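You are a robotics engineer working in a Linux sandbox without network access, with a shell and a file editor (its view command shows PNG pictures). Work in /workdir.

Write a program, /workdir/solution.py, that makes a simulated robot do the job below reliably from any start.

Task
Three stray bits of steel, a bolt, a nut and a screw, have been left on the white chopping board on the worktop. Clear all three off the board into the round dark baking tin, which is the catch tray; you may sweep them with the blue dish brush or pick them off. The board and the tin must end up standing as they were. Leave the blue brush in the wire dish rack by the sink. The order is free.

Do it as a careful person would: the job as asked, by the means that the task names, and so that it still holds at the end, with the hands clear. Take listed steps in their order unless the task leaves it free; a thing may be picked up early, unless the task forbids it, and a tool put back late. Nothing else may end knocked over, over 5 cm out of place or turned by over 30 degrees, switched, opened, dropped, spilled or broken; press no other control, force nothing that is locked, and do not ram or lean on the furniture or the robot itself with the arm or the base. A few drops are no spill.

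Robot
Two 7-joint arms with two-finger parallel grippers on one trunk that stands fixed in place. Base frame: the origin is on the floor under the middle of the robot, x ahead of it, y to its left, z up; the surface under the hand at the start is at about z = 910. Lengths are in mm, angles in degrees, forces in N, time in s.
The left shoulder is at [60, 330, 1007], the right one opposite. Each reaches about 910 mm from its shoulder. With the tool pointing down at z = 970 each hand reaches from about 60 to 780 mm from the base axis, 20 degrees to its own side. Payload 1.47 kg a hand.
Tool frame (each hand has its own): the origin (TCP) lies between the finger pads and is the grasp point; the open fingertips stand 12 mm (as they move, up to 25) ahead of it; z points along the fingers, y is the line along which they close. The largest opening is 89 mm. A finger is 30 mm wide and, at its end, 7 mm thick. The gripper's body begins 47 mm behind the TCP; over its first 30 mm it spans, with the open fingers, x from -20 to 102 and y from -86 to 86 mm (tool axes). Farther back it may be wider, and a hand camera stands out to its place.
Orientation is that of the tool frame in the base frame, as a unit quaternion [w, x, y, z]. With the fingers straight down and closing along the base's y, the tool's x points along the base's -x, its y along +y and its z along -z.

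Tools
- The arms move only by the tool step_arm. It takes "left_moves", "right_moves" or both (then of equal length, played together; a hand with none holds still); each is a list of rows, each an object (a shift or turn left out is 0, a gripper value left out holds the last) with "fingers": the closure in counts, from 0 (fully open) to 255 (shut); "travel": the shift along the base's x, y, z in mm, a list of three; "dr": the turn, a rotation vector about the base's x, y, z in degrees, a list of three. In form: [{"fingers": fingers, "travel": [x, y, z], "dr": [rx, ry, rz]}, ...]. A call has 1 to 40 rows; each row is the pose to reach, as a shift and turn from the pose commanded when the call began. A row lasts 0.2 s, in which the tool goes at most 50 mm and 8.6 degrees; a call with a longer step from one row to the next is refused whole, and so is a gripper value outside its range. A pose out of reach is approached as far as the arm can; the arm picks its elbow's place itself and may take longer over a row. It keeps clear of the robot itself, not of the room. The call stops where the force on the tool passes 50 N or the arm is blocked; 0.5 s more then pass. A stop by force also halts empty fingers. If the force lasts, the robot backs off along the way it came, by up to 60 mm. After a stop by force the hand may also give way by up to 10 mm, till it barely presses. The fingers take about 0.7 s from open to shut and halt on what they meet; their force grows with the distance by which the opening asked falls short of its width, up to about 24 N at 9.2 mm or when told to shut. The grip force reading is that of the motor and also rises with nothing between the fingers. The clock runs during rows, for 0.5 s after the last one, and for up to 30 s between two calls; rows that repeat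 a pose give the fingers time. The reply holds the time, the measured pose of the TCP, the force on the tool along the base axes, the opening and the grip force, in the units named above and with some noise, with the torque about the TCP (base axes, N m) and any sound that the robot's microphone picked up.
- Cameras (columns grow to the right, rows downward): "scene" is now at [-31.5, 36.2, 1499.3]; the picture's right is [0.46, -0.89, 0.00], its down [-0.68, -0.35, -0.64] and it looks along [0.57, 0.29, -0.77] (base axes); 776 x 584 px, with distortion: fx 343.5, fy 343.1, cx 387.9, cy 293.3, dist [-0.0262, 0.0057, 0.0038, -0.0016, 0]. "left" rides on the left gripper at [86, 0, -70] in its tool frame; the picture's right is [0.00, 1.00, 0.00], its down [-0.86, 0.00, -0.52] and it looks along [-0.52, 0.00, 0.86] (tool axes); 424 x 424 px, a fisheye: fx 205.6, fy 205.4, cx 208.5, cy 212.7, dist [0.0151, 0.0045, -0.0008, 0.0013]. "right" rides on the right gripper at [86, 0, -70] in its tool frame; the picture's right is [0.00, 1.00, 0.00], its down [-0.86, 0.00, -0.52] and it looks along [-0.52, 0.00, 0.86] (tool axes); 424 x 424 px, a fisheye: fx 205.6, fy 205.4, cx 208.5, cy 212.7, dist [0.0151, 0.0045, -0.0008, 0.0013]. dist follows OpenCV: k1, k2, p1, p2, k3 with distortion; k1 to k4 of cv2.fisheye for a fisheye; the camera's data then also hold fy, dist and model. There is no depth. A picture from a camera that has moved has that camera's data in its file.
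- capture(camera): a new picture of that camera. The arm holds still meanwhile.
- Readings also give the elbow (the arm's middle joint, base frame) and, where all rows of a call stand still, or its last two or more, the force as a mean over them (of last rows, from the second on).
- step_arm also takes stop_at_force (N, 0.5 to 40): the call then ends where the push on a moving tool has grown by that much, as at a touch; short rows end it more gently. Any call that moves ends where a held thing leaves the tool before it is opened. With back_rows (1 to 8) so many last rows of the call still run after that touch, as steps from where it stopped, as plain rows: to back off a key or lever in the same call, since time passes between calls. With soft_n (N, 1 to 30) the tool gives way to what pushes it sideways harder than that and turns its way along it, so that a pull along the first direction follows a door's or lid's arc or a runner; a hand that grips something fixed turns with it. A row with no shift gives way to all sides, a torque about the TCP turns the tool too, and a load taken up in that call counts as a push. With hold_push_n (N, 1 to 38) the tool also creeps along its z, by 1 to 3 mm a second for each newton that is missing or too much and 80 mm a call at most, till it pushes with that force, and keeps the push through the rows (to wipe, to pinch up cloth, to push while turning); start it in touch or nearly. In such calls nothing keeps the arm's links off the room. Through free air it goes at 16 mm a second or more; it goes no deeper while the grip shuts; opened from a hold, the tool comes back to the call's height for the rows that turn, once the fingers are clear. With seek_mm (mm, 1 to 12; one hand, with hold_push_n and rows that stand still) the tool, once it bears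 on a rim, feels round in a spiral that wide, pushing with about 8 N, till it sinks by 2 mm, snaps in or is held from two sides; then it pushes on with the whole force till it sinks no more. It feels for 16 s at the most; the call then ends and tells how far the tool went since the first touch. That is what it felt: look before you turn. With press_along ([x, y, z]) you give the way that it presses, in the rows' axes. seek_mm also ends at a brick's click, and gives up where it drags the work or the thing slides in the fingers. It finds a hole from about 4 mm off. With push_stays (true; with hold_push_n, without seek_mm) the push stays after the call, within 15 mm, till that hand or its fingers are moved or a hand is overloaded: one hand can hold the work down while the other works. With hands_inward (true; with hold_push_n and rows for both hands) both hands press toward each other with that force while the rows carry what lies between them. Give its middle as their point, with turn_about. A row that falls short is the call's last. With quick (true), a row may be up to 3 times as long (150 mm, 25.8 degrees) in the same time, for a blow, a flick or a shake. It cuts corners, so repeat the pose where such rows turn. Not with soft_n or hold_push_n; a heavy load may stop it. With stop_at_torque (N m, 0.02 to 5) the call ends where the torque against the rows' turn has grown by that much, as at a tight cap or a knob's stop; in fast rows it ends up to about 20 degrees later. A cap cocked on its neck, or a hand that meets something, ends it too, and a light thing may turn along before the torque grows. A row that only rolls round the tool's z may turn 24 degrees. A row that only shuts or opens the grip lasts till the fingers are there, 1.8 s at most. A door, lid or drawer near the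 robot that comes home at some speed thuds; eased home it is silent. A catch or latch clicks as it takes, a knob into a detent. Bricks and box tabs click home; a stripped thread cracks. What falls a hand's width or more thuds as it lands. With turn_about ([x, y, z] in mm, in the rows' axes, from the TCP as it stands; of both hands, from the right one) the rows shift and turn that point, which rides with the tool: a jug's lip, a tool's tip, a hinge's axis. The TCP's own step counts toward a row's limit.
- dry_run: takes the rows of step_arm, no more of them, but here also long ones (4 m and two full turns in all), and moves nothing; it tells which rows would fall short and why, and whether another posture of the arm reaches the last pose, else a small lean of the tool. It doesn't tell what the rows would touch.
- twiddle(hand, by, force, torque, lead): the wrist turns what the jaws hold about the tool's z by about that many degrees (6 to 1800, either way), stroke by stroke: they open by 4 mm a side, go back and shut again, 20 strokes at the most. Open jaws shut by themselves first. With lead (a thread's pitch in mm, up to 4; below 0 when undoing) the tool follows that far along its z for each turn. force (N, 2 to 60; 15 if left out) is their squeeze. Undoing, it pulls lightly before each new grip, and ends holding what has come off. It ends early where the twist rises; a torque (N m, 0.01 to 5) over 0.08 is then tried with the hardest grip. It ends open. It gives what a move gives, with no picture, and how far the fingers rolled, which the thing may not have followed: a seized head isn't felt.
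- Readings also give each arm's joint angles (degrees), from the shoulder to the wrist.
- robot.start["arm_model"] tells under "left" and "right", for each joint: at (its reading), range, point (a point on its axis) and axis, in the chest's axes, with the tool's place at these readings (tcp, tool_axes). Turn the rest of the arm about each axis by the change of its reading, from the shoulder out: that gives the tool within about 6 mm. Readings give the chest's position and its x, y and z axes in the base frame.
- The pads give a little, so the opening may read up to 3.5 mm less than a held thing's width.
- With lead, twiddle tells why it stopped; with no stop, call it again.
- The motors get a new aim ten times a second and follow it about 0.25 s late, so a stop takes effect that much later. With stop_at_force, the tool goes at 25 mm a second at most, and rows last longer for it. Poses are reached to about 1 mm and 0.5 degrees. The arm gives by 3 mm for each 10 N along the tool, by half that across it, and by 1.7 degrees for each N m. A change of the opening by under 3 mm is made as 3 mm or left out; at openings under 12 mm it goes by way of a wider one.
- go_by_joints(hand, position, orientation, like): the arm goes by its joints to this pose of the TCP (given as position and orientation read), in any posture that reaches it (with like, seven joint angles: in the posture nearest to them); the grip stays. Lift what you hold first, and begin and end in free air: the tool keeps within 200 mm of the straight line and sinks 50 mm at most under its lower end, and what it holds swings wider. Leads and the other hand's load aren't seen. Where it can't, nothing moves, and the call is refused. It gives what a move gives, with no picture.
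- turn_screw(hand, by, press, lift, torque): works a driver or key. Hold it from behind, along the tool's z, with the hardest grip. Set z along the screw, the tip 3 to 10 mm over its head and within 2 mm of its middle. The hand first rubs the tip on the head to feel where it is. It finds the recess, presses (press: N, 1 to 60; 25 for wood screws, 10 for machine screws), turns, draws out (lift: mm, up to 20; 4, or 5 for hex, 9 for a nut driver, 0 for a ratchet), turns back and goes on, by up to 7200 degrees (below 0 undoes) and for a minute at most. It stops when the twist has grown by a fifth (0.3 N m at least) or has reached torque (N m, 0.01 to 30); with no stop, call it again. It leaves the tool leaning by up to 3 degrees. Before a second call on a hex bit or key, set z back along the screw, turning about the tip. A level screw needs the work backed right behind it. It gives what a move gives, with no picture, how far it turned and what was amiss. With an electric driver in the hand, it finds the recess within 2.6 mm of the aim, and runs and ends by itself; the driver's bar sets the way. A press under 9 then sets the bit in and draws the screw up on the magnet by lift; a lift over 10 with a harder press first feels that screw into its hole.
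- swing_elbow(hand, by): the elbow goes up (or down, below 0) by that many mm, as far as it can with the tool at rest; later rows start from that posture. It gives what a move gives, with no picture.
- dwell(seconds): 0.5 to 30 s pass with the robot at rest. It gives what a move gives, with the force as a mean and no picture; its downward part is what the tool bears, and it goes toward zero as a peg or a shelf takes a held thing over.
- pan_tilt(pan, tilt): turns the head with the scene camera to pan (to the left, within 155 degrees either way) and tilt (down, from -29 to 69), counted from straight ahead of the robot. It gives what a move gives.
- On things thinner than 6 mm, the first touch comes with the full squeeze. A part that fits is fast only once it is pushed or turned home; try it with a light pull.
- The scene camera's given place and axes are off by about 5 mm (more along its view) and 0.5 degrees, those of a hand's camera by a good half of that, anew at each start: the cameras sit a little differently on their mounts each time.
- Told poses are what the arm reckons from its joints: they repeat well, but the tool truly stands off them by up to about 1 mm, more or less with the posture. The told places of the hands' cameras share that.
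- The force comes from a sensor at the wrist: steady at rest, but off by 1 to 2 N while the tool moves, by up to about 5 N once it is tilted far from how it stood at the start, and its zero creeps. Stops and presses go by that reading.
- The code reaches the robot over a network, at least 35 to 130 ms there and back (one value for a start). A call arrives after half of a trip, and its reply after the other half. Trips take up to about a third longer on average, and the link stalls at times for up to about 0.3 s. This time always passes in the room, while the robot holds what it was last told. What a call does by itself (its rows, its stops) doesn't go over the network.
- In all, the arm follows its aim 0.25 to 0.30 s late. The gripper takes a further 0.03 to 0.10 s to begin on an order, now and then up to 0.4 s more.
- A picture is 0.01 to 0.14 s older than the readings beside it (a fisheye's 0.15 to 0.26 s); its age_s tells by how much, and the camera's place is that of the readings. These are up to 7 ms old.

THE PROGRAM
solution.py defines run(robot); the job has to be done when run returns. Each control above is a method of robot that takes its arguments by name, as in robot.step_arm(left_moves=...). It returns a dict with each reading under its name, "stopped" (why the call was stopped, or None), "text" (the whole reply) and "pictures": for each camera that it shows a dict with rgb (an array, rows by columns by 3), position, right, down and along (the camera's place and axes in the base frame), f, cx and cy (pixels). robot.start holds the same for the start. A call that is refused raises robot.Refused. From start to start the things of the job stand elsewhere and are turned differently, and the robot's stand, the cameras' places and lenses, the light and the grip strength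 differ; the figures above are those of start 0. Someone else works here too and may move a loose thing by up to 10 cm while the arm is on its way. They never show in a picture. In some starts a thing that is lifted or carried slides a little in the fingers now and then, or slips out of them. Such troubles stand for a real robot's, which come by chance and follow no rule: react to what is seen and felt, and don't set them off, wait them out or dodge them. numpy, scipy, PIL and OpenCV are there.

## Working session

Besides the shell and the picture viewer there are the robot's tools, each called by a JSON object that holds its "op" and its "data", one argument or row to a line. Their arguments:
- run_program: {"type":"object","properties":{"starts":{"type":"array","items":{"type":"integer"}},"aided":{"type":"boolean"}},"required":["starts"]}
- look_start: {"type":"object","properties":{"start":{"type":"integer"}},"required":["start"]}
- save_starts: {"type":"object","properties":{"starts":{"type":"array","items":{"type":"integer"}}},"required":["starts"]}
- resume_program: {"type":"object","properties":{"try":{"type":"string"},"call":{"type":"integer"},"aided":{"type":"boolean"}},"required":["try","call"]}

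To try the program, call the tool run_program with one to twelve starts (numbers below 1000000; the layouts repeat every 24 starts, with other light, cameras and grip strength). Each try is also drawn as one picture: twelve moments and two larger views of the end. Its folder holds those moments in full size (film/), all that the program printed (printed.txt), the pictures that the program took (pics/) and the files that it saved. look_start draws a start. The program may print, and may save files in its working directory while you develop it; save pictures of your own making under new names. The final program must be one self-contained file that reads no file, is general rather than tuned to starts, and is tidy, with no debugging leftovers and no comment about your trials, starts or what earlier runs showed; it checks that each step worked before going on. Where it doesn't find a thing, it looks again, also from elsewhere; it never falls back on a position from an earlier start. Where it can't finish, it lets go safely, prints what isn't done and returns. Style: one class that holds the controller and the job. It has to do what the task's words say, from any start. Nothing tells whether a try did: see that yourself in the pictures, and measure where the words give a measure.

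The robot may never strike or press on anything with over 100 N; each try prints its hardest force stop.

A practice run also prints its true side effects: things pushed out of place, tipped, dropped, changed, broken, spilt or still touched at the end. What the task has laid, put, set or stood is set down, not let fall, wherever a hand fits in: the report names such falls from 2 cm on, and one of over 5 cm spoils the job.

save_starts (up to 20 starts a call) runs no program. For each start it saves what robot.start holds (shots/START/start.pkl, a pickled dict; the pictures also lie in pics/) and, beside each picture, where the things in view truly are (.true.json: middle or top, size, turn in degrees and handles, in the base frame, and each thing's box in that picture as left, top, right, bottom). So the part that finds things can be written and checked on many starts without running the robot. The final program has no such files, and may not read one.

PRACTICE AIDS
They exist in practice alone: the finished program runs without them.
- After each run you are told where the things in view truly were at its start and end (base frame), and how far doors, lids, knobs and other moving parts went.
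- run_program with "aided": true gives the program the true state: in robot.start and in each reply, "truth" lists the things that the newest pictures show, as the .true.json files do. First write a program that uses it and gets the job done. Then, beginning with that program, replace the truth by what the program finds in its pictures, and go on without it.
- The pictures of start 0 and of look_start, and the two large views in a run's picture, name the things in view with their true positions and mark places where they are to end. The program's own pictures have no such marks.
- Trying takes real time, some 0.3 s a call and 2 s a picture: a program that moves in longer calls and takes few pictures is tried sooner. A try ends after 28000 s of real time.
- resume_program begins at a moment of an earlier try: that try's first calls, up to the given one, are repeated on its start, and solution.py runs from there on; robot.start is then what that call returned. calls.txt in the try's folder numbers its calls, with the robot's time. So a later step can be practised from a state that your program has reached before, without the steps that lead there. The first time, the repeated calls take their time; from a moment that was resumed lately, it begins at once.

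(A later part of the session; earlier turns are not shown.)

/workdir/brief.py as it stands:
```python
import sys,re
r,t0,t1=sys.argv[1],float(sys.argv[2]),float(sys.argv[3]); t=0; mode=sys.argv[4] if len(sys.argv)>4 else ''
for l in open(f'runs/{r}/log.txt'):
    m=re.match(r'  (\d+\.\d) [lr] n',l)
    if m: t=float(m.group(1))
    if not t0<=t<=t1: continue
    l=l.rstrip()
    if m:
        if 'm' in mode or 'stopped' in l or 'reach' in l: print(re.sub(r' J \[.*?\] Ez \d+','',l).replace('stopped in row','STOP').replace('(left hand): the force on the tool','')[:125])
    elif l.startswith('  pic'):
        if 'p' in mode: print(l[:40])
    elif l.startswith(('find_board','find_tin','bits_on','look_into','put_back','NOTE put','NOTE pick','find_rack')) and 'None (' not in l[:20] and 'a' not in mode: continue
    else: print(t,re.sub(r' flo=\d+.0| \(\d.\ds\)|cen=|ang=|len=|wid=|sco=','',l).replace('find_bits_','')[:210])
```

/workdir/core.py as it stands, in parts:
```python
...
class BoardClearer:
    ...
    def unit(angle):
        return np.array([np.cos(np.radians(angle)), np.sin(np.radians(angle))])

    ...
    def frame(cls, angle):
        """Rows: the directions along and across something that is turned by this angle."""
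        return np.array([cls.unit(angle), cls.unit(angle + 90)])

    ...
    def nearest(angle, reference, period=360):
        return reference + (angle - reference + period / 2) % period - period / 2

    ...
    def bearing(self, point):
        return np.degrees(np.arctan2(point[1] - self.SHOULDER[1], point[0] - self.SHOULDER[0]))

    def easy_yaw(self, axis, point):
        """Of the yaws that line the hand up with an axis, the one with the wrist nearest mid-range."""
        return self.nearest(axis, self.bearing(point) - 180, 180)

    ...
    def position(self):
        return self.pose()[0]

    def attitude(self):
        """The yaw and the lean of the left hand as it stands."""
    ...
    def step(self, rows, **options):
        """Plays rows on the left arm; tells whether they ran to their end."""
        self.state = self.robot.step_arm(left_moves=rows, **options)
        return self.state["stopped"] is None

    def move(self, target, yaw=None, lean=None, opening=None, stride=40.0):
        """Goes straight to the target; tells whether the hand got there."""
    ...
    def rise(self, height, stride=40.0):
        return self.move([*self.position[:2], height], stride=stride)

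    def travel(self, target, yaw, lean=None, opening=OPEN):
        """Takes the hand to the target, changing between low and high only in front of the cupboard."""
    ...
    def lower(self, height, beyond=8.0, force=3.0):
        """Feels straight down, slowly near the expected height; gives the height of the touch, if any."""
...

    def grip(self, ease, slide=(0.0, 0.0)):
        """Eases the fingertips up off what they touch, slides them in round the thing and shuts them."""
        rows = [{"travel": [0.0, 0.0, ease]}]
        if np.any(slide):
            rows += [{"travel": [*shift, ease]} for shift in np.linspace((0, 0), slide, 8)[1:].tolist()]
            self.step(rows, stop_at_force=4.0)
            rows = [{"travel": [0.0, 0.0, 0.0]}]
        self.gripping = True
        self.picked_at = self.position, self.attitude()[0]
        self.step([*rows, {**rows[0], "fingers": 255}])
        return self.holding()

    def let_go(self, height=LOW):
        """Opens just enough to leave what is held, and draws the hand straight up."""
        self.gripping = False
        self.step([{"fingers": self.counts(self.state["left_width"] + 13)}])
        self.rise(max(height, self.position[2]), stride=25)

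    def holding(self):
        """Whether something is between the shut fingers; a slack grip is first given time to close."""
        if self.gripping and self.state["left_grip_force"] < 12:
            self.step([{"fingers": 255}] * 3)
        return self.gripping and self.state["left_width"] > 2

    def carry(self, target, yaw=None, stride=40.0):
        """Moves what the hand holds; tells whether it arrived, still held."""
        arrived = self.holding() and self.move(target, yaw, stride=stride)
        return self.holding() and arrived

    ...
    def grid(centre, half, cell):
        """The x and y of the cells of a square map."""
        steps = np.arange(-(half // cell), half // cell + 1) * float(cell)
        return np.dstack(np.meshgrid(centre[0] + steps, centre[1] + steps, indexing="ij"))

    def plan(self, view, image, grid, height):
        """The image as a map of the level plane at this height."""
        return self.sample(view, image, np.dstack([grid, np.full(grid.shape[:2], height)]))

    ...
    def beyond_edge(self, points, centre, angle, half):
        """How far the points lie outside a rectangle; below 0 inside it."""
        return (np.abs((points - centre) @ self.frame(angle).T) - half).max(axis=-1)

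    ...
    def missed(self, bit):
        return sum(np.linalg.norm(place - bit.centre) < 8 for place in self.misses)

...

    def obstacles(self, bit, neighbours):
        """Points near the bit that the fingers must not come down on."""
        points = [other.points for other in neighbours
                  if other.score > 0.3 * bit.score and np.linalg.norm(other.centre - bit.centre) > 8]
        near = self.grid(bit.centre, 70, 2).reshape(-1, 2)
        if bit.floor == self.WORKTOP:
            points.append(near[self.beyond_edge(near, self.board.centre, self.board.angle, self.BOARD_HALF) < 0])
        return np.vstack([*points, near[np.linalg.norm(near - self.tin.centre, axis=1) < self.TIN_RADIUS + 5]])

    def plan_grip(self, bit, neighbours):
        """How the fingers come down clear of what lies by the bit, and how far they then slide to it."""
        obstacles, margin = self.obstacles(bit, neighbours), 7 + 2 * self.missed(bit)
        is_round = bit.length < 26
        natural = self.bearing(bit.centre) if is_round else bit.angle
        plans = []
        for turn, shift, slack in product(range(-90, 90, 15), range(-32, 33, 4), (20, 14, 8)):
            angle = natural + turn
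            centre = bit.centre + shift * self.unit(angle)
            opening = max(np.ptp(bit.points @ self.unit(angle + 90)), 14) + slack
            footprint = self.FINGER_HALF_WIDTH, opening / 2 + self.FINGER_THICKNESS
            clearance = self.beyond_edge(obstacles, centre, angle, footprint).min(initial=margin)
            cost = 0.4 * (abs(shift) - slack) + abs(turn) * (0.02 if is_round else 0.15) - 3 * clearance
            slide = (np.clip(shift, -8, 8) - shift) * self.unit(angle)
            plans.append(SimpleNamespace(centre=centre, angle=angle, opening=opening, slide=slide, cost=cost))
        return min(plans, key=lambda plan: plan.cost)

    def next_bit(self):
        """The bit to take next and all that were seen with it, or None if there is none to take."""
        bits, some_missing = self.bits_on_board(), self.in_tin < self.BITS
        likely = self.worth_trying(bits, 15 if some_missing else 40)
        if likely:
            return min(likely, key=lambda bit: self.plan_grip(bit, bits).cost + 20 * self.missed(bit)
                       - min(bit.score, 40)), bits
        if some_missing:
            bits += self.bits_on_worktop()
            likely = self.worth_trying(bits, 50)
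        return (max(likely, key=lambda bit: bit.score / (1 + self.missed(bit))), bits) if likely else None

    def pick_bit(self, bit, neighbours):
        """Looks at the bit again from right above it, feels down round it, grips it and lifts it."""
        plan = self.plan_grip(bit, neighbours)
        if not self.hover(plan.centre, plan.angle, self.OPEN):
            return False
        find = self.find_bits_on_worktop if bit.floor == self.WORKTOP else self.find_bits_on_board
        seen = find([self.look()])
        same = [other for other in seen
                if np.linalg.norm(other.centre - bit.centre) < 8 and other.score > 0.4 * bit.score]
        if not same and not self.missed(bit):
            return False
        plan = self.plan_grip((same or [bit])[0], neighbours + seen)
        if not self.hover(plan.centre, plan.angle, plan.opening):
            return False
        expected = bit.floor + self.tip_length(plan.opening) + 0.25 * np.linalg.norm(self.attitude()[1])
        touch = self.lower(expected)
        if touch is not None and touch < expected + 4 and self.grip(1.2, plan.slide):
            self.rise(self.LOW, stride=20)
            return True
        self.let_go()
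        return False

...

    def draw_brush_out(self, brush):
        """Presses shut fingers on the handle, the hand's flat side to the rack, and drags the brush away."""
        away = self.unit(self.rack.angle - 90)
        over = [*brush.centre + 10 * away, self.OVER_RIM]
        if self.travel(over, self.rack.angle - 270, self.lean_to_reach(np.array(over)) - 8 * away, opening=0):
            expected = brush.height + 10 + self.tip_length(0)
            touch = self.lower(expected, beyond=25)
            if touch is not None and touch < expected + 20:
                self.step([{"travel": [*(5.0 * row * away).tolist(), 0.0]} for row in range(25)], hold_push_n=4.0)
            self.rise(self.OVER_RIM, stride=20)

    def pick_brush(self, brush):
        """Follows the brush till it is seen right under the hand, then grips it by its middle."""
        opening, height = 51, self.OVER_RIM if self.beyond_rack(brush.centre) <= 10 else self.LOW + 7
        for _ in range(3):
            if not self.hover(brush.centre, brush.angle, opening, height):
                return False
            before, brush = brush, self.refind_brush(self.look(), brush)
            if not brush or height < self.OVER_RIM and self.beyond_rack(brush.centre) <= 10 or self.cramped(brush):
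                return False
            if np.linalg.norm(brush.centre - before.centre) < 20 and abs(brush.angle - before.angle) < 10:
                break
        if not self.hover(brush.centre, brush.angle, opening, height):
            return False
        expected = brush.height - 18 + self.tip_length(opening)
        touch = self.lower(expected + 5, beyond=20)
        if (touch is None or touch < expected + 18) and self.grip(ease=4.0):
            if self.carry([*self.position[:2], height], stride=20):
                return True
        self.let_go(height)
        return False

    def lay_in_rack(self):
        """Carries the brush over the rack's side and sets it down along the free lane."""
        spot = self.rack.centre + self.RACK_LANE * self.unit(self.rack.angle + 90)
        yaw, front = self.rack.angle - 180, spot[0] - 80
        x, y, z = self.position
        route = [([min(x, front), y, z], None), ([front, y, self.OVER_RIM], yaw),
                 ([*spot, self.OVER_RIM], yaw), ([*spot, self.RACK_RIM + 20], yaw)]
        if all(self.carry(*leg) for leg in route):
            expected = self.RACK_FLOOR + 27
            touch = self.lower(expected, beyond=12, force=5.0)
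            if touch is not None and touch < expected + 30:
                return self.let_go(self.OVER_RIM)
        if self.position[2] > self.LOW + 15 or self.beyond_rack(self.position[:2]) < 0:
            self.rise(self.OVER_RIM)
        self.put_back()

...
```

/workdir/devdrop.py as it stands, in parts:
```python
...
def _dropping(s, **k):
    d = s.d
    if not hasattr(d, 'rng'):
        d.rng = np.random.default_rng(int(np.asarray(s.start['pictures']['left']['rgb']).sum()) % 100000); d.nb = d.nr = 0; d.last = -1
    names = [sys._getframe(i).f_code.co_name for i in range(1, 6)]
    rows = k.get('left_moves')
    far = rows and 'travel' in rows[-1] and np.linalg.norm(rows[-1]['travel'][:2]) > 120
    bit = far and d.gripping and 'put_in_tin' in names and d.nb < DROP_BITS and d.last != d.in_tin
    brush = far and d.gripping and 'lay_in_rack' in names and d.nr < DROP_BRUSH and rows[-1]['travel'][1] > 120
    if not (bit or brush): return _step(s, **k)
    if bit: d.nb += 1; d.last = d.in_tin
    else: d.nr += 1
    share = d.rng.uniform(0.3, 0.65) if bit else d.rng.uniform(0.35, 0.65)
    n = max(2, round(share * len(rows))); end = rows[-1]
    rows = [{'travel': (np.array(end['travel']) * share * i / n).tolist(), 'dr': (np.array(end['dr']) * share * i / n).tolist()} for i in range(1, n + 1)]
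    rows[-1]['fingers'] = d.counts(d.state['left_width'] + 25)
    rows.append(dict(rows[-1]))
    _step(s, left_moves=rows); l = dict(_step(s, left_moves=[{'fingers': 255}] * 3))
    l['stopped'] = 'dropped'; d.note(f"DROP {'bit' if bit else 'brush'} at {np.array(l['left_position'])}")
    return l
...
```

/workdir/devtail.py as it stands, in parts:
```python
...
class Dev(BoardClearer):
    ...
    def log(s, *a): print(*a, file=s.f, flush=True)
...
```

View /workdir/viz/d1.png

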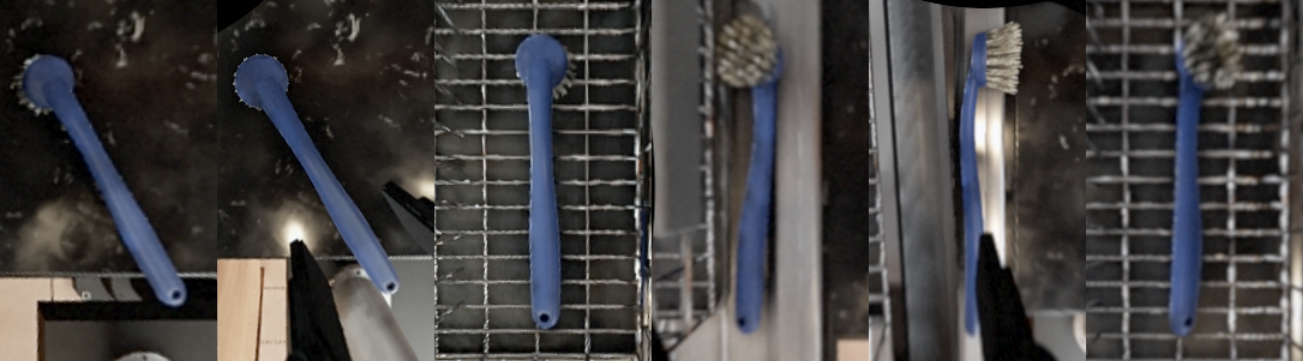

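```bash
cd /workdir && python3 - <<'EOF'
s=open('core.py').read()
def swap(a,b,new):
    global s
    i=s.index(a); j=s.index(b,i); s=s[:i]+new+s[j:]
def rep(a,b):
    global s
    assert s.count(a)==1,(a,s.count(a)); s=s.replace(a,b)

swap("    def grip(self","    def let_go",'''    def slide(self, shift, force):
        """Eases the fingertips up off what they touch and pushes them gently sideways."""
        shifts = np.linspace((0, 0), shift, int(np.linalg.norm(shift) / 4) + 2).tolist()
        return self.step([{"travel": [x, y, 2.5]} for x, y in shifts], stop_at_force=force)

    def grip(self, ease):
        """Eases the fingertips up off what they touch, so that they drag nothing, and shuts them."""
        self.gripping = True
        self.picked_at = self.position, self.attitude()[0]
        self.step([{"travel": [0.0, 0.0, ease]}, {"travel": [0.0, 0.0, ease], "fingers": 255}])
        return self.holding()

''')
swap("    def obstacles","    def next_bit",'''    def obstacles(self, bit, neighbours):
        """Points that the fingers must miss as they come down, and points that they must miss as they grip."""
        others = [other.points for other in neighbours
                  if other.score > 0.3 * bit.score and np.linalg.norm(other.centre - bit.centre) > 8]
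        near = self.grid(bit.centre, 72, 3).reshape(-1, 2)
        off_tin = np.linalg.norm(near - self.tin.centre, axis=1) - self.TIN_RADIUS
        board = self.beyond_edge(near, self.board.centre, self.board.angle, self.BOARD_HALF) < 0
        return (np.vstack([*others, near[off_tin < 4]]),
                np.vstack([*others, near[(off_tin < -10) | board & (bit.floor == self.WORKTOP)]]))

    def plan_grip(self, bit, neighbours):
        """Where the fingers come down, clear of what lies by the bit, and how they then slide to it."""
        obstacles, margin = self.obstacles(bit, neighbours), 6 + 2 * self.missed(bit)
        is_round = bit.length < 26
        natural = self.bearing(bit.centre) if is_round else bit.angle
        runs = (0, -12, 12, -24, 24) if bit.floor == self.WORKTOP else (0,)
        plans = []
        for turn, shift, slack, run in product(range(-90, 90, 15), range(-12, 13, 3), (20, 14, 8), runs):
            angle = natural + turn
            slide = run * self.unit(angle)
            centre = bit.centre + shift * self.unit(angle) - slide
            opening = max(np.ptp(bit.points @ self.unit(angle + 90)), 14) + slack
            footprint = self.FINGER_HALF_WIDTH, opening / 2 + self.FINGER_THICKNESS
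            clearance = sum(self.beyond_edge(points, place, angle, footprint).min(initial=margin)
                            for points, place in zip(obstacles, (centre, centre + slide)))
            effort = 0.4 * (abs(shift) - slack) + 0.2 * abs(run) + abs(turn) * (0.02 if is_round else 0.15)
            plans.append(SimpleNamespace(centre=centre, angle=angle, opening=opening, slide=slide,
                                         cost=effort - 1.5 * clearance))
        return min(plans, key=lambda plan: plan.cost)

''')
rep('''        if touch is not None and touch < expected + 4 and self.grip(1.2, plan.slide):
''','''        if touch is not None and touch < expected + 15 and plan.slide.any():
            self.slide(plan.slide, force=4.0)
            touch = self.lower(expected)
        if touch is not None and touch < expected + 4 and self.grip(ease=1.2):
''')
swap("    def draw_brush_out","    def pick_brush",'''    def draw_brush_out(self, brush):
        """Reaches in under the rack's rim with slanting, shut fingers and rakes the brush away."""
        inward = self.unit(self.nearest(brush.angle + 90, self.rack.angle + 90, 180))
        yaw, lean = self.easy_yaw(brush.angle, brush.centre), 45 * inward
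        if (self.travel([*brush.centre - 140 * inward, self.WORKTOP + 72], yaw, lean, opening=0)
                and self.slide(140 * inward, force=4.0)):
            self.lower(self.WORKTOP + 40, beyond=20)
            self.slide(-120 * inward, force=8.0)
        self.move(self.position + [*-40 * inward, 40], lean=lean, stride=15)
        self.rise(self.LOW)

''')
rep('''        route = [([min(x, front), y, z], None), ([front, y, self.OVER_RIM], yaw),
                 ([*spot, self.OVER_RIM], yaw), ([*spot, self.RACK_RIM + 20], yaw)]
        if all(self.carry(*leg) for leg in route):
''','''        route = [[*spot, self.OVER_RIM], [*spot, self.RACK_RIM + 20]]
        if self.position[2] < self.RACK_RIM:
            route = [[*beside, self.LOW], [*beside, self.OVER_RIM], *route]
        if all(self.carry(point, self.rack.angle - 180) for point in route):
''')
rep('''        yaw, front = self.rack.angle - 180, spot[0] - 80
        x, y, z = self.position
''','''        beside = spot - (80, 225) @ self.frame(self.rack.angle)
''')
rep('''"""Carries the brush over the rack's side and sets it down along the free lane."""''','''"""Carries the brush low to the rack, lifts it over the side and sets it down along the free lane."""''')
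open('core.py','w').write(s)
EOF
sed -i 's/d.rng.uniform(0.35, 0.65)/d.rng.uniform(0.3, 0.55)/; s/rows\[-1\]\[.travel.\]\[1\] > 120/d.state["left_position"][2] > 1080/' devdrop.py; grep -n "brush = \|share =" devdrop.py
cat core.py devtail.py devdrop.py > solution.py && python3 -c "import solution"
```

```text
12:    brush = far and d.gripping and 'lay_in_rack' in names and d.nr < DROP_BRUSH and d.state["left_position"][2] > 1080
16:    share = d.rng.uniform(0.3, 0.65) if bit else d.rng.uniform(0.3, 0.55)
```

{"op": "run_program", "data": {
  "starts": [55,56,58,60],
  "aided": true
}}

```text
start 55: the program ran to its end; ended at 540 s after 308 calls; force stops 0; side effects: dish brush was dropped, not set down; picture: runs/012_start55/film.png
truly, at the start (base frame, mm): bolt middle [600.0, 260.0, 926.0], turned -90.0 degrees; sandwich tin middle [514.0, 0.0, 933.0], turned -178.0 degrees; steel nut middle [520.0, 260.0, 924.0], turned -90.0 degrees; dish brush middle [497.0, 463.0, 930.0], turned 53.0 degrees; dish rack top [590.0, 730.0, 941.0], turned 0.0 degrees; dishwasher start button middle [404.0, 95.0, 794.0], slid to -0.0 (shut 0.0, open 3.0); dishwasher programme button middle [404.0, 151.0, 794.0], slid to -0.0 (shut 0.0, open 3.0); chopping board middle [560.0, 230.0, 915.0], turned 0.0 degrees; front left burner cap middle [565.0, -270.0, 940.0], turned -90.0 degrees; front left pan support middle [565.0, -270.0, 938.0], turned -90.0 degrees; oven function knob middle [395.0, -230.0, 792.0], turned to 0.0 degrees (shut 0.0, open 180.0)
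truly, at the end (base frame, mm): bolt middle [515.0, 40.0, 919.0], turned -51.0 degrees; sandwich tin middle [514.0, 0.0, 933.0], turned -178.0 degrees; steel nut middle [475.0, -9.0, 917.0], turned -116.0 degrees; steel screw middle [530.0, -11.0, 918.0], turned 144.0 degrees; dish brush middle [506.0, 589.0, 929.0], turned -24.0 degrees; chopping board middle [560.0, 230.0, 915.0], turned 0.0 degrees; gas hob front left knob middle [460.0, -440.0, 929.0], turned to 0.0 degrees (shut 0.0, open 160.0); gas hob back left knob middle [460.0, -506.0, 929.0], turned to 0.0 degrees (shut 0.0, open 160.0); gas hob back right knob middle [460.0, -572.0, 929.0], turned to 0.0 degrees (shut 0.0, open 160.0); front left burner cap middle [565.0, -270.0, 940.0], turned -90.0 degrees; front left pan support middle [565.0, -270.0, 938.0], turned -90.0 degrees; oven temperature knob middle [395.0, -405.0, 792.0], turned to 0.0 degrees (shut 0.0, open 260.0); oven function knob middle [395.0, -230.0, 792.0], turned to 0.0 degrees (shut 0.0, open 180.0); dishwasher programme button middle [404.0, 151.0, 794.0], slid to -0.0 (shut 0.0, open 3.0); kitchen roll middle [810.0, 426.0, 1043.0], turned -90.0 degrees; dishwasher start button middle [404.0, 95.0, 794.0], slid to -0.0 (shut 0.0, open 3.0)
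truly, parts that move: dishwasher start button slides from 0 (shut) to 3 (open) mm: -0 at the start, -0 to -0 on the way, -0 at the end; dishwasher programme button slides from 0 (shut) to 3 (open) mm: -0 at the start, -0 to -0 on the way, -0 at the end; oven function knob turns from 0 (shut) to 180 (open) degrees: 0 at the start, 0 to 0 on the way, 0 at the end; gas hob front left knob turns from 0 (shut) to 160 (open) degrees: 0 at the start, 0 to 0 on the way, 0 at the end; gas hob back left knob turns from 0 (shut) to 160 (open) degrees: 0 at the start, 0 to 0 on the way, 0 at the end; gas hob back right knob turns from 0 (shut) to 160 (open) degrees: 0 at the start, 0 to 0 on the way, 0 at the end; oven temperature knob turns from 0 (shut) to 260 (open) degrees: 0 at the start, 0 to 0 on the way, 0 at the end; gas hob front right knob turns from 0 (shut) to 160 (open) degrees: 0 at the start, 0 to 0 on the way, 0 at the end
Not done: the brush is not in the rack
t=539.6 pics=78 minElbow=1258 in_tin=3 | DROP brush at [ 535.7  586.3 1105.1] | DROP bit at [550.6 154.3 995. ] | DROP bit at [526.8  95.9 994.7] | pick_bit failed t=459.4 | pick_bit failed t=471.7 | pick_bit failed t=494.6

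start 56: the program ran to its end; ended at 525 s after 299 calls; force stops 0; side effects: dish brush was dropped, not set down; picture: runs/012_start56/film.png
truly, at the start (base frame, mm): bolt middle [445.0, 320.0, 926.0], turned -90.0 degrees; sandwich tin middle [420.0, 41.0, 933.0], turned -166.0 degrees; steel nut middle [365.0, 320.0, 924.0], turned -90.0 degrees; steel screw middle [405.0, 250.0, 925.0], turned -90.0 degrees; dish brush middle [431.0, 478.0, 930.0], turned -23.0 degrees; dish rack top [490.0, 730.0, 941.0], turned 0.0 degrees; chopping board middle [405.0, 290.0, 915.0], turned 0.0 degrees; kitchen roll middle [655.0, 486.0, 1043.0], turned -90.0 degrees; front left burner cap middle [465.0, -270.0, 940.0], turned -90.0 degrees; front left pan support middle [465.0, -270.0, 938.0], turned -90.0 degrees; dishwasher start button middle [304.0, 95.0, 794.0], slid to -0.0 (shut 0.0, open 3.0); dishwasher programme button middle [304.0, 151.0, 794.0], slid to -0.0 (shut 0.0, open 3.0); kitchen roll holder middle [670.0, 475.0, 1084.0], turned -90.0 degrees
truly, at the end (base frame, mm): bolt middle [417.0, 84.0, 919.0], turned -49.0 degrees; sandwich tin middle [420.0, 41.0, 933.0], turned -166.0 degrees; steel nut middle [382.0, 32.0, 917.0], turned -127.0 degrees; steel screw middle [440.0, 24.0, 918.0], turned 109.0 degrees; dish brush middle [412.0, 622.0, 928.0], turned 2.0 degrees; chopping board middle [405.0, 290.0, 915.0], turned 0.0 degrees; gas hob front left knob middle [360.0, -440.0, 929.0], turned to 0.0 degrees (shut 0.0, open 160.0); kitchen roll middle [655.0, 486.0, 1043.0], turned -90.0 degrees; gas hob back left knob middle [360.0, -506.0, 929.0], turned to 0.0 degrees (shut 0.0, open 160.0); front left burner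 cap middle [465.0, -270.0, 940.0], turned -90.0 degrees; front left pan support middle [465.0, -270.0, 938.0], turned -90.0 degrees; gas hob back right knob middle [360.0, -572.0, 929.0], turned to 0.0 degrees (shut 0.0, open 160.0); kitchen roll holder middle [670.0, 475.0, 1084.0], turned -90.0 degrees; dishwasher power button middle [304.0, 406.0, 794.0], slid to -0.0 (shut 0.0, open 3.0); gas hob front right knob middle [360.0, -638.0, 929.0], turned to 0.0 degrees (shut 0.0, open 160.0); oven temperature knob middle [295.0, -405.0, 792.0], turned to 0.0 degrees (shut 0.0, open 260.0)
truly, parts that move: dishwasher start button slides from 0 (shut) to 3 (open) mm: -0 at the start, -0 to -0 on the way, -0 at the end; dishwasher programme button slides from 0 (shut) to 3 (open) mm: -0 at the start, -0 to -0 on the way, -0 at the end; gas hob front left knob turns from 0 (shut) to 160 (open) degrees: 0 at the start, 0 to 0 on the way, 0 at the end; gas hob back left knob turns from 0 (shut) to 160 (open) degrees: 0 at the start, 0 to 0 on the way, 0 at the end; gas hob back right knob turns from 0 (shut) to 160 (open) degrees: 0 at the start, 0 to 0 on the way, 0 at the end; gas hob front right knob turns from 0 (shut) to 160 (open) degrees: 0 at the start, 0 to 0 on the way, 0 at the end; oven temperature knob turns from 0 (shut) to 260 (open) degrees: 0 at the start, 0 to 0 on the way, 0 at the end; tap lever turns from 0 (shut) to 60 (open) degrees: -0 at the start, -0 to -0 on the way, -0 at the end
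Not done: the brush is not in the rack
t=524.9 pics=74 minElbow=1225 in_tin=3 | DROP brush at [ 450.   627.4 1105.2] | DROP bit at [420.  213.  994.9] | DROP bit at [410.5 176.3 995.5] | pick_bit failed t=448.2

start 58: the program ran to its end; ended at 528 s after 309 calls; force stops 0; side effects: dish brush tipped; dish brush was dropped, not set down; picture: runs/012_start58/film.png
truly, at the start (base frame, mm): bolt middle [507.0, 270.0, 926.0], turned -90.0 degrees; sandwich tin middle [470.0, -10.0, 933.0], turned 43.0 degrees; steel nut middle [427.0, 270.0, 924.0], turned -90.0 degrees; steel screw middle [467.0, 200.0, 925.0], turned -90.0 degrees; dish brush middle [497.0, 441.0, 930.0], turned -27.0 degrees; dish rack top [540.0, 680.0, 941.0], turned 0.0 degrees; dish rack middle [531.0, 744.0, 973.0], turned 0.0 degrees; chopping board middle [467.0, 240.0, 915.0], turned 0.0 degrees; kitchen roll middle [717.0, 436.0, 1043.0], turned -90.0 degrees; tap spout middle [239.0, 905.0, 1185.0], turned to 0.0 degrees (shut 0.0, open 100.0); dishwasher start button middle [354.0, 45.0, 794.0], slid to -0.0 (shut 0.0, open 3.0); dishwasher programme button middle [354.0, 101.0, 794.0], slid to -0.0 (shut 0.0, open 3.0); dishwasher power button middle [354.0, 356.0, 794.0], slid to -0.0 (shut 0.0, open 3.0); tap lever middle [355.0, 900.0, 992.0], turned to -0.0 degrees (shut 0.0, open 60.0); kitchen roll holder middle [732.0, 425.0, 1084.0], turned -90.0 degrees
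truly, at the end (base frame, mm): bolt middle [472.0, -18.0, 919.0], turned 50.0 degrees; sandwich tin middle [470.0, -10.0, 933.0], turned 43.0 degrees; steel nut middle [429.0, -23.0, 917.0], turned -117.0 degrees; steel screw middle [473.0, 24.0, 918.0], turned -130.0 degrees; dish brush middle [466.0, 569.0, 921.0], turned -4.0 degrees; chopping board middle [467.0, 241.0, 915.0], turned 0.0 degrees; kitchen roll middle [717.0, 436.0, 1043.0], turned -90.0 degrees; gas hob front left knob middle [410.0, -490.0, 929.0], turned to 0.0 degrees (shut 0.0, open 160.0); dishwasher power button middle [354.0, 356.0, 794.0], slid to -0.0 (shut 0.0, open 3.0); front left burner cap middle [515.0, -320.0, 940.0], turned -90.0 degrees; front left pan support middle [515.0, -320.0, 938.0], turned -90.0 degrees; gas hob back left knob middle [410.0, -556.0, 929.0], turned to 0.0 degrees (shut 0.0, open 160.0); kitchen roll holder middle [732.0, 425.0, 1084.0], turned -90.0 degrees; gas hob back right knob middle [410.0, -622.0, 929.0], turned to 0.0 degrees (shut 0.0, open 160.0); dishwasher programme button middle [354.0, 101.0, 794.0], slid to -0.0 (shut 0.0, open 3.0); oven function knob middle [345.0, -280.0, 792.0], turned to 0.0 degrees (shut 0.0, open 180.0)
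truly, parts that move: tap spout turns from 0 (shut) to 100 (open) degrees: 0 at the start, 0 to 0 on the way, 0 at the end; dishwasher start button slides from 0 (shut) to 3 (open) mm: -0 at the start, -0 to -0 on the way, -0 at the end; dishwasher programme button slides from 0 (shut) to 3 (open) mm: -0 at the start, -0 to -0 on the way, -0 at the end; dishwasher power button slides from 0 (shut) to 3 (open) mm: -0 at the start, -0 to -0 on the way, -0 at the end; tap lever turns from 0 (shut) to 60 (open) degrees: -0 at the start, -0 to -0 on the way, -0 at the end; gas hob front left knob turns from 0 (shut) to 160 (open) degrees: 0 at the start, 0 to 0 on the way, 0 at the end; gas hob back left knob turns from 0 (shut) to 160 (open) degrees: 0 at the start, 0 to 0 on the way, 0 at the end; gas hob back right knob turns from 0 (shut) to 160 (open) degrees: 0 at the start, 0 to 0 on the way, 0 at the end
Not done: the brush is not in the rack
t=527.8 pics=79 minElbow=1241 in_tin=3 | DROP brush at [ 503.2  570.  1104.9] | DROP bit at [464.8  96.3 994.9] | DROP bit at [463.9 138.1 995. ]

start 60: the program ran to its end; ended at 488 s after 301 calls; force stops 0; side effects: dish brush was dropped, not set down; picture: runs/012_start60/film.png
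truly, at the start (base frame, mm): bolt middle [550.0, 224.0, 926.0], turned -90.0 degrees; sandwich tin middle [617.0, -48.0, 933.0], turned -168.0 degrees; steel nut middle [470.0, 224.0, 924.0], turned -90.0 degrees; dish brush middle [543.0, 394.0, 930.0], turned -148.0 degrees; dish rack top [540.0, 680.0, 941.0], turned 0.0 degrees; chopping board middle [510.0, 194.0, 915.0], turned 0.0 degrees; dishwasher start button middle [354.0, 45.0, 794.0], slid to -0.0 (shut 0.0, open 3.0); dishwasher programme button middle [354.0, 101.0, 794.0], slid to -0.0 (shut 0.0, open 3.0)
truly, at the end (base frame, mm): bolt middle [630.0, -17.0, 919.0], turned 125.0 degrees; sandwich tin middle [617.0, -48.0, 933.0], turned -168.0 degrees; steel nut middle [581.0, -61.0, 917.0], turned -103.0 degrees; steel screw middle [566.0, 90.0, 914.0], turned 91.0 degrees; dish brush middle [523.0, 535.0, 929.0], turned -157.0 degrees; dish rack top [540.0, 680.0, 941.0], turned 0.0 degrees; chopping board middle [510.0, 194.0, 915.0], turned 0.0 degrees; gas hob front left knob middle [410.0, -490.0, 929.0], turned to 0.0 degrees (shut 0.0, open 160.0); front left burner cap middle [515.0, -320.0, 940.0], turned -90.0 degrees; front left pan support middle [515.0, -320.0, 938.0], turned -90.0 degrees; gas hob back left knob middle [410.0, -556.0, 929.0], turned to 0.0 degrees (shut 0.0, open 160.0); dishwasher power button middle [354.0, 356.0, 794.0], slid to -0.0 (shut 0.0, open 3.0); kitchen roll middle [769.0, 388.0, 1043.0], turned -90.0 degrees; oven function knob middle [345.0, -280.0, 792.0], turned to 0.0 degrees (shut 0.0, open 180.0); oven temperature knob middle [345.0, -455.0, 792.0], turned to 0.0 degrees (shut 0.0, open 260.0); kitchen roll holder middle [775.0, 379.0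, 1084.0], turned -90.0 degrees
truly, parts that move: dishwasher start button slides from 0 (shut) to 3 (open) mm: -0 at the start, -0 to -0 on the way, -0 at the end; dishwasher programme button slides from 0 (shut) to 3 (open) mm: -0 at the start, -0 to -0 on the way, -0 at the end; gas hob front left knob turns from 0 (shut) to 160 (open) degrees: 0 at the start, 0 to 0 on the way, 0 at the end; gas hob back left knob turns from 0 (shut) to 160 (open) degrees: 0 at the start, 0 to 0 on the way, 0 at the end; gas hob back right knob turns from 0 (shut) to 160 (open) degrees: 0 at the start, 0 to 0 on the way, 0 at the end; oven function knob turns from 0 (shut) to 180 (open) degrees: 0 at the start, 0 to 0 on the way, 0 at the end; oven temperature knob turns from 0 (shut) to 260 (open) degrees: 0 at the start, 0 to 0 on the way, 0 at the end; gas hob front right knob turns from 0 (shut) to 160 (open) degrees: 0 at the start, 0 to 0 on the way, 0 at the end
Not done: the brush is not in the rack
Not done: not all three bits are in the tin
t=488.0 pics=83 minElbow=1154 in_tin=2 | DROP brush at [ 487.5  537.7 1104.3] | DROP bit at [568.5  47.  994.7] | DROP bit at [578.2  51.2 994.5] | pick_bit failed t=421.9
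```

```bash
cd /workdir && cat > brief2.sh <<'EOF'
grep -B8 -A0 -m$2 "^draw_brush_out" runs/$1/log.txt | sed 's/stopped in row/STOP/; s/(left hand): the force on the tool//; s/; the comm.*//' | cut -c1-165
EOF
for s in 56 55; do echo == $s; grep -m3 "MOVED dish brush\|find_brush -> {" <(sed -n '/DROP brush/,$p' runs/012_start$s/log.txt) | cut -c1-120; sh brief2.sh 012_start$s 1; done; echo; python3 brief.py 012_start60 400 490 | grep -v "lower ->\|put_" | cut -c1-190; grep -n -B6 "MOVED kitchen" runs/012_start60/log.txt | cut -c1-150 | head -20
```

```text
== 56
   MOVED dish brush [431.0, 478.0, 930.0] [410.0, 626.0, 928.0] -2.0 10
find_brush -> {cen=[404.  627.6] hei=936.0 ang=179.3 slo=0.00 mis=18.2} (0.1s)
   MOVED dish brush [410.0, 626.0, 928.0] [411.0, 621.0, 928.0] 2.0 10
  64.7 l n5 [402.3, 487.6, 982.0] F [-0.3, 0.1, 0.5] w 0.0 19.9 J [-34 -18   8 133   3  66 -28] Ez 1301  
  66.5 l n6 [402.2, 487.7, 982.3] F [-0.4, -0.4, 0.0] w 0.0 19.8 J [-43 -29  37 147 -35  54  11] Ez 1284  
  74.6 l n37 [403.7, 627.2, 983.8] F [-1.0, -2.3, -2.1] w 0.0 19.5 J [-55 -17  26 142 -50  41   6] Ez 1301  
  76.6 l n3 [403.6, 627.9, 959.1] F [-0.5, 0.1, 0.7] w 0.0 20.3 J [-56 -15  27 143 -55  39  12] Ez 1302 STOP 3  changed by as much as was asked
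lower -> 959.1 (0.0s)
  83.5 l n31 [402.0, 507.1, 961.5] F [0.0, 0.0, -0.3] w 0.0 20.2 J [-43 -25  34 148 -41  50  15] Ez 1291  
  84.9 l n4 [401.6, 467.1, 1001.3] F [-0.8, -0.2, 0.5] w 0.0 19.4 J [-37 -30  35 144 -33  60  11] Ez 1283  
  86.8 l n6 [401.6, 467.5, 995.9] F [-0.2, -0.1, 0.1] w 0.0 19.7 J [-30 -21   7 133   2  68 -25] Ez 1299  
draw_brush_out -> None (0.1s)
== 55
   MOVED dish brush [497.0, 463.0, 930.0] [504.0, 596.0, 937.0] -24.0 8
find_brush -> {cen=[499.7 597. ] hei=940.3 ang=155.3 slo=0.00 mis=14.2} (0.1s)
find_brush -> {cen=[500.2 594.9] hei=940.5 ang=155.7 slo=0.00 mis=21.9} (0.1s)
  58.6 l n5 [419.8, 469.9, 981.4] F [-0.1, 0.0, 0.3] w 0.0 22.1 J [-10 -17 -10 132  -4  65 -43] Ez 1302  
  60.4 l n6 [441.2, 470.0, 982.8] F [-0.6, -0.2, 0.1] w 0.0 21.8 J [-24 -28  17 151 -49  40   3] Ez 1289  
  68.5 l n37 [499.4, 597.0, 985.3] F [-0.6, 0.0, 0.0] w 0.0 22.0 J [-34  -8   8 136 -61  30  -2] Ez 1304  
  70.2 l n3 [500.1, 597.6, 968.1] F [-0.3, 0.3, 0.1] w 0.0 22.2 J [-34  -7   8 136 -65  29   2] Ez 1304 STOP 3  changed by as much as was asked
lower -> 968.1 (0.0s)
  77.1 l n31 [449.8, 487.6, 971.3] F [-0.1, 0.1, -0.4] w 0.0 21.5 J [-25 -24  14 150 -54  38   5] Ez 1296  
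  78.5 l n4 [433.7, 451.4, 1010.7] F [-0.7, 0.4, -0.3] w 0.0 22.1 J [-18 -32  16 150 -44  47  -1] Ez 1282  
  80.3 l n6 [433.9, 451.4, 995.1] F [0.2, 0.4, 0.5] w 0.0 21.9 J [ -8 -16  -9 128  -3  67 -40] Ez 1303  
draw_brush_out -> None (0.1s)

401.1 on_board -> []
405.5 on_worktop -> [{[564.2  86.5] 136.6 22.7 21.4 83.5}, {[552.2  65.6] -137.2 14.9 6.4 73.3}]
408.5 on_worktop -> [{[565.2  85.9] 144.3 23.9 22.4 82.5}, {[553.7  65.4] -139.4 13.9 6.0 63.3}]
411.8 on_worktop -> []
415.6 on_worktop -> [{[550.8  64.2] -140.0 18.3 5.1 68.0}]
419.5 on_worktop -> [{[551.   68.5] -145.9 13.6 4.8 53.8}, {[566.3  81.6] 60.0 10.5 6.2 49.2}]
421.9 on_worktop -> [{[551.9  66.2] -137.8 13.9 5.1 65.3}, {[568.1  80.3] 59.2 8.4 7.4 28.5}]
421.9 pick_bit -> False
426.3 on_board -> []
430.9 on_worktop -> [{[551.7  66.3] 45.4 15.6 7.8 79.0}, {[563.7  85.6] 153.6 25.6 19.3 76.2}]
433.9 on_worktop -> [{[565.3  86.5] 144.0 23.3 20.3 108.5}, {[553.5  65.2] -136.0 13.9 5.8 63.8}]
436.9 on_worktop -> [{[552.5  65.1] -139.6 16.1 5.1 83.0}, {[568.   77.8] -141.4 7.6 6.5 31.1}]
  443.5 l n10 [548.0, 60.4, 935.0] F [-0.7, 0.6, -0.3] w 27.6 0.5 STOP 8  changed by as much as was asked; the commanded pose
444.9 grip -> True
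446.1 pick_bit -> True
449.0    MOVED bolt [558.0, 70.0, 915.0] [630.0, -18.0, 974.0] 100.0 89
  453.8 l n11 [617.9, -8.7, 939.7] F [-0.8, 0.2, -0.3] w 9.6 28.1 STOP 8  changed by as much as was asked; the commanded pose
457.4    MOVED bolt [630.0, -18.0, 974.0] [630.0, -17.0, 919.0] 125.0 90
457.4 in_tin -> [{[631.6 -16.8] 145.1 31.9 8.6 171.2}, {[581.2 -62.2] -135.3 15.6 14.2 162.3}]
460.9 on_board -> []
466.7 on_worktop -> []
469.8 on_worktop -> []
473.2 on_worktop -> []
477.2 on_worktop -> [{[741.9  38.6] 52.2 10.1 4.9 21.5}]
482.5 on_worktop -> []
482.5 clear_board -> False (11.5s)
224-  312.4 l n6 [586.7, 391.9, 995.5] F [-0.5, 0.3, -0.5] w 0.0 22.8 J [-124  -30  102   98   30   77   -5] Ez 1255  
225-draw_brush_out -> None (0.1s)
226-put_brush_away -> False (9.0s)
227-  313.9 l n5 [419.2, 391.8, 1004.5] F [-0.4, 0.6, -0.3] w 88.8 0.0 J [-74 -39  51 130  30  78 -14] Ez 1256  
228-  315.3 l n4 [420.2, 391.8, 1150.3] F [-0.6, 0.4, -0.7] w 88.8 0.0 J [-77 -33  45 105  23  99 -11] Ez 1273  
229-  317.9 l n10 [420.7, 330.7, 1149.7] F [0.5, 0.4, -0.5] w 88.8 0.1 J [-84 -57  41 115  45 102  48] Ez 1199  
230:   MOVED kitchen roll [760.0, 390.0, 1043.0] [769.0, 388.0, 1043.0] -90.0 0
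```

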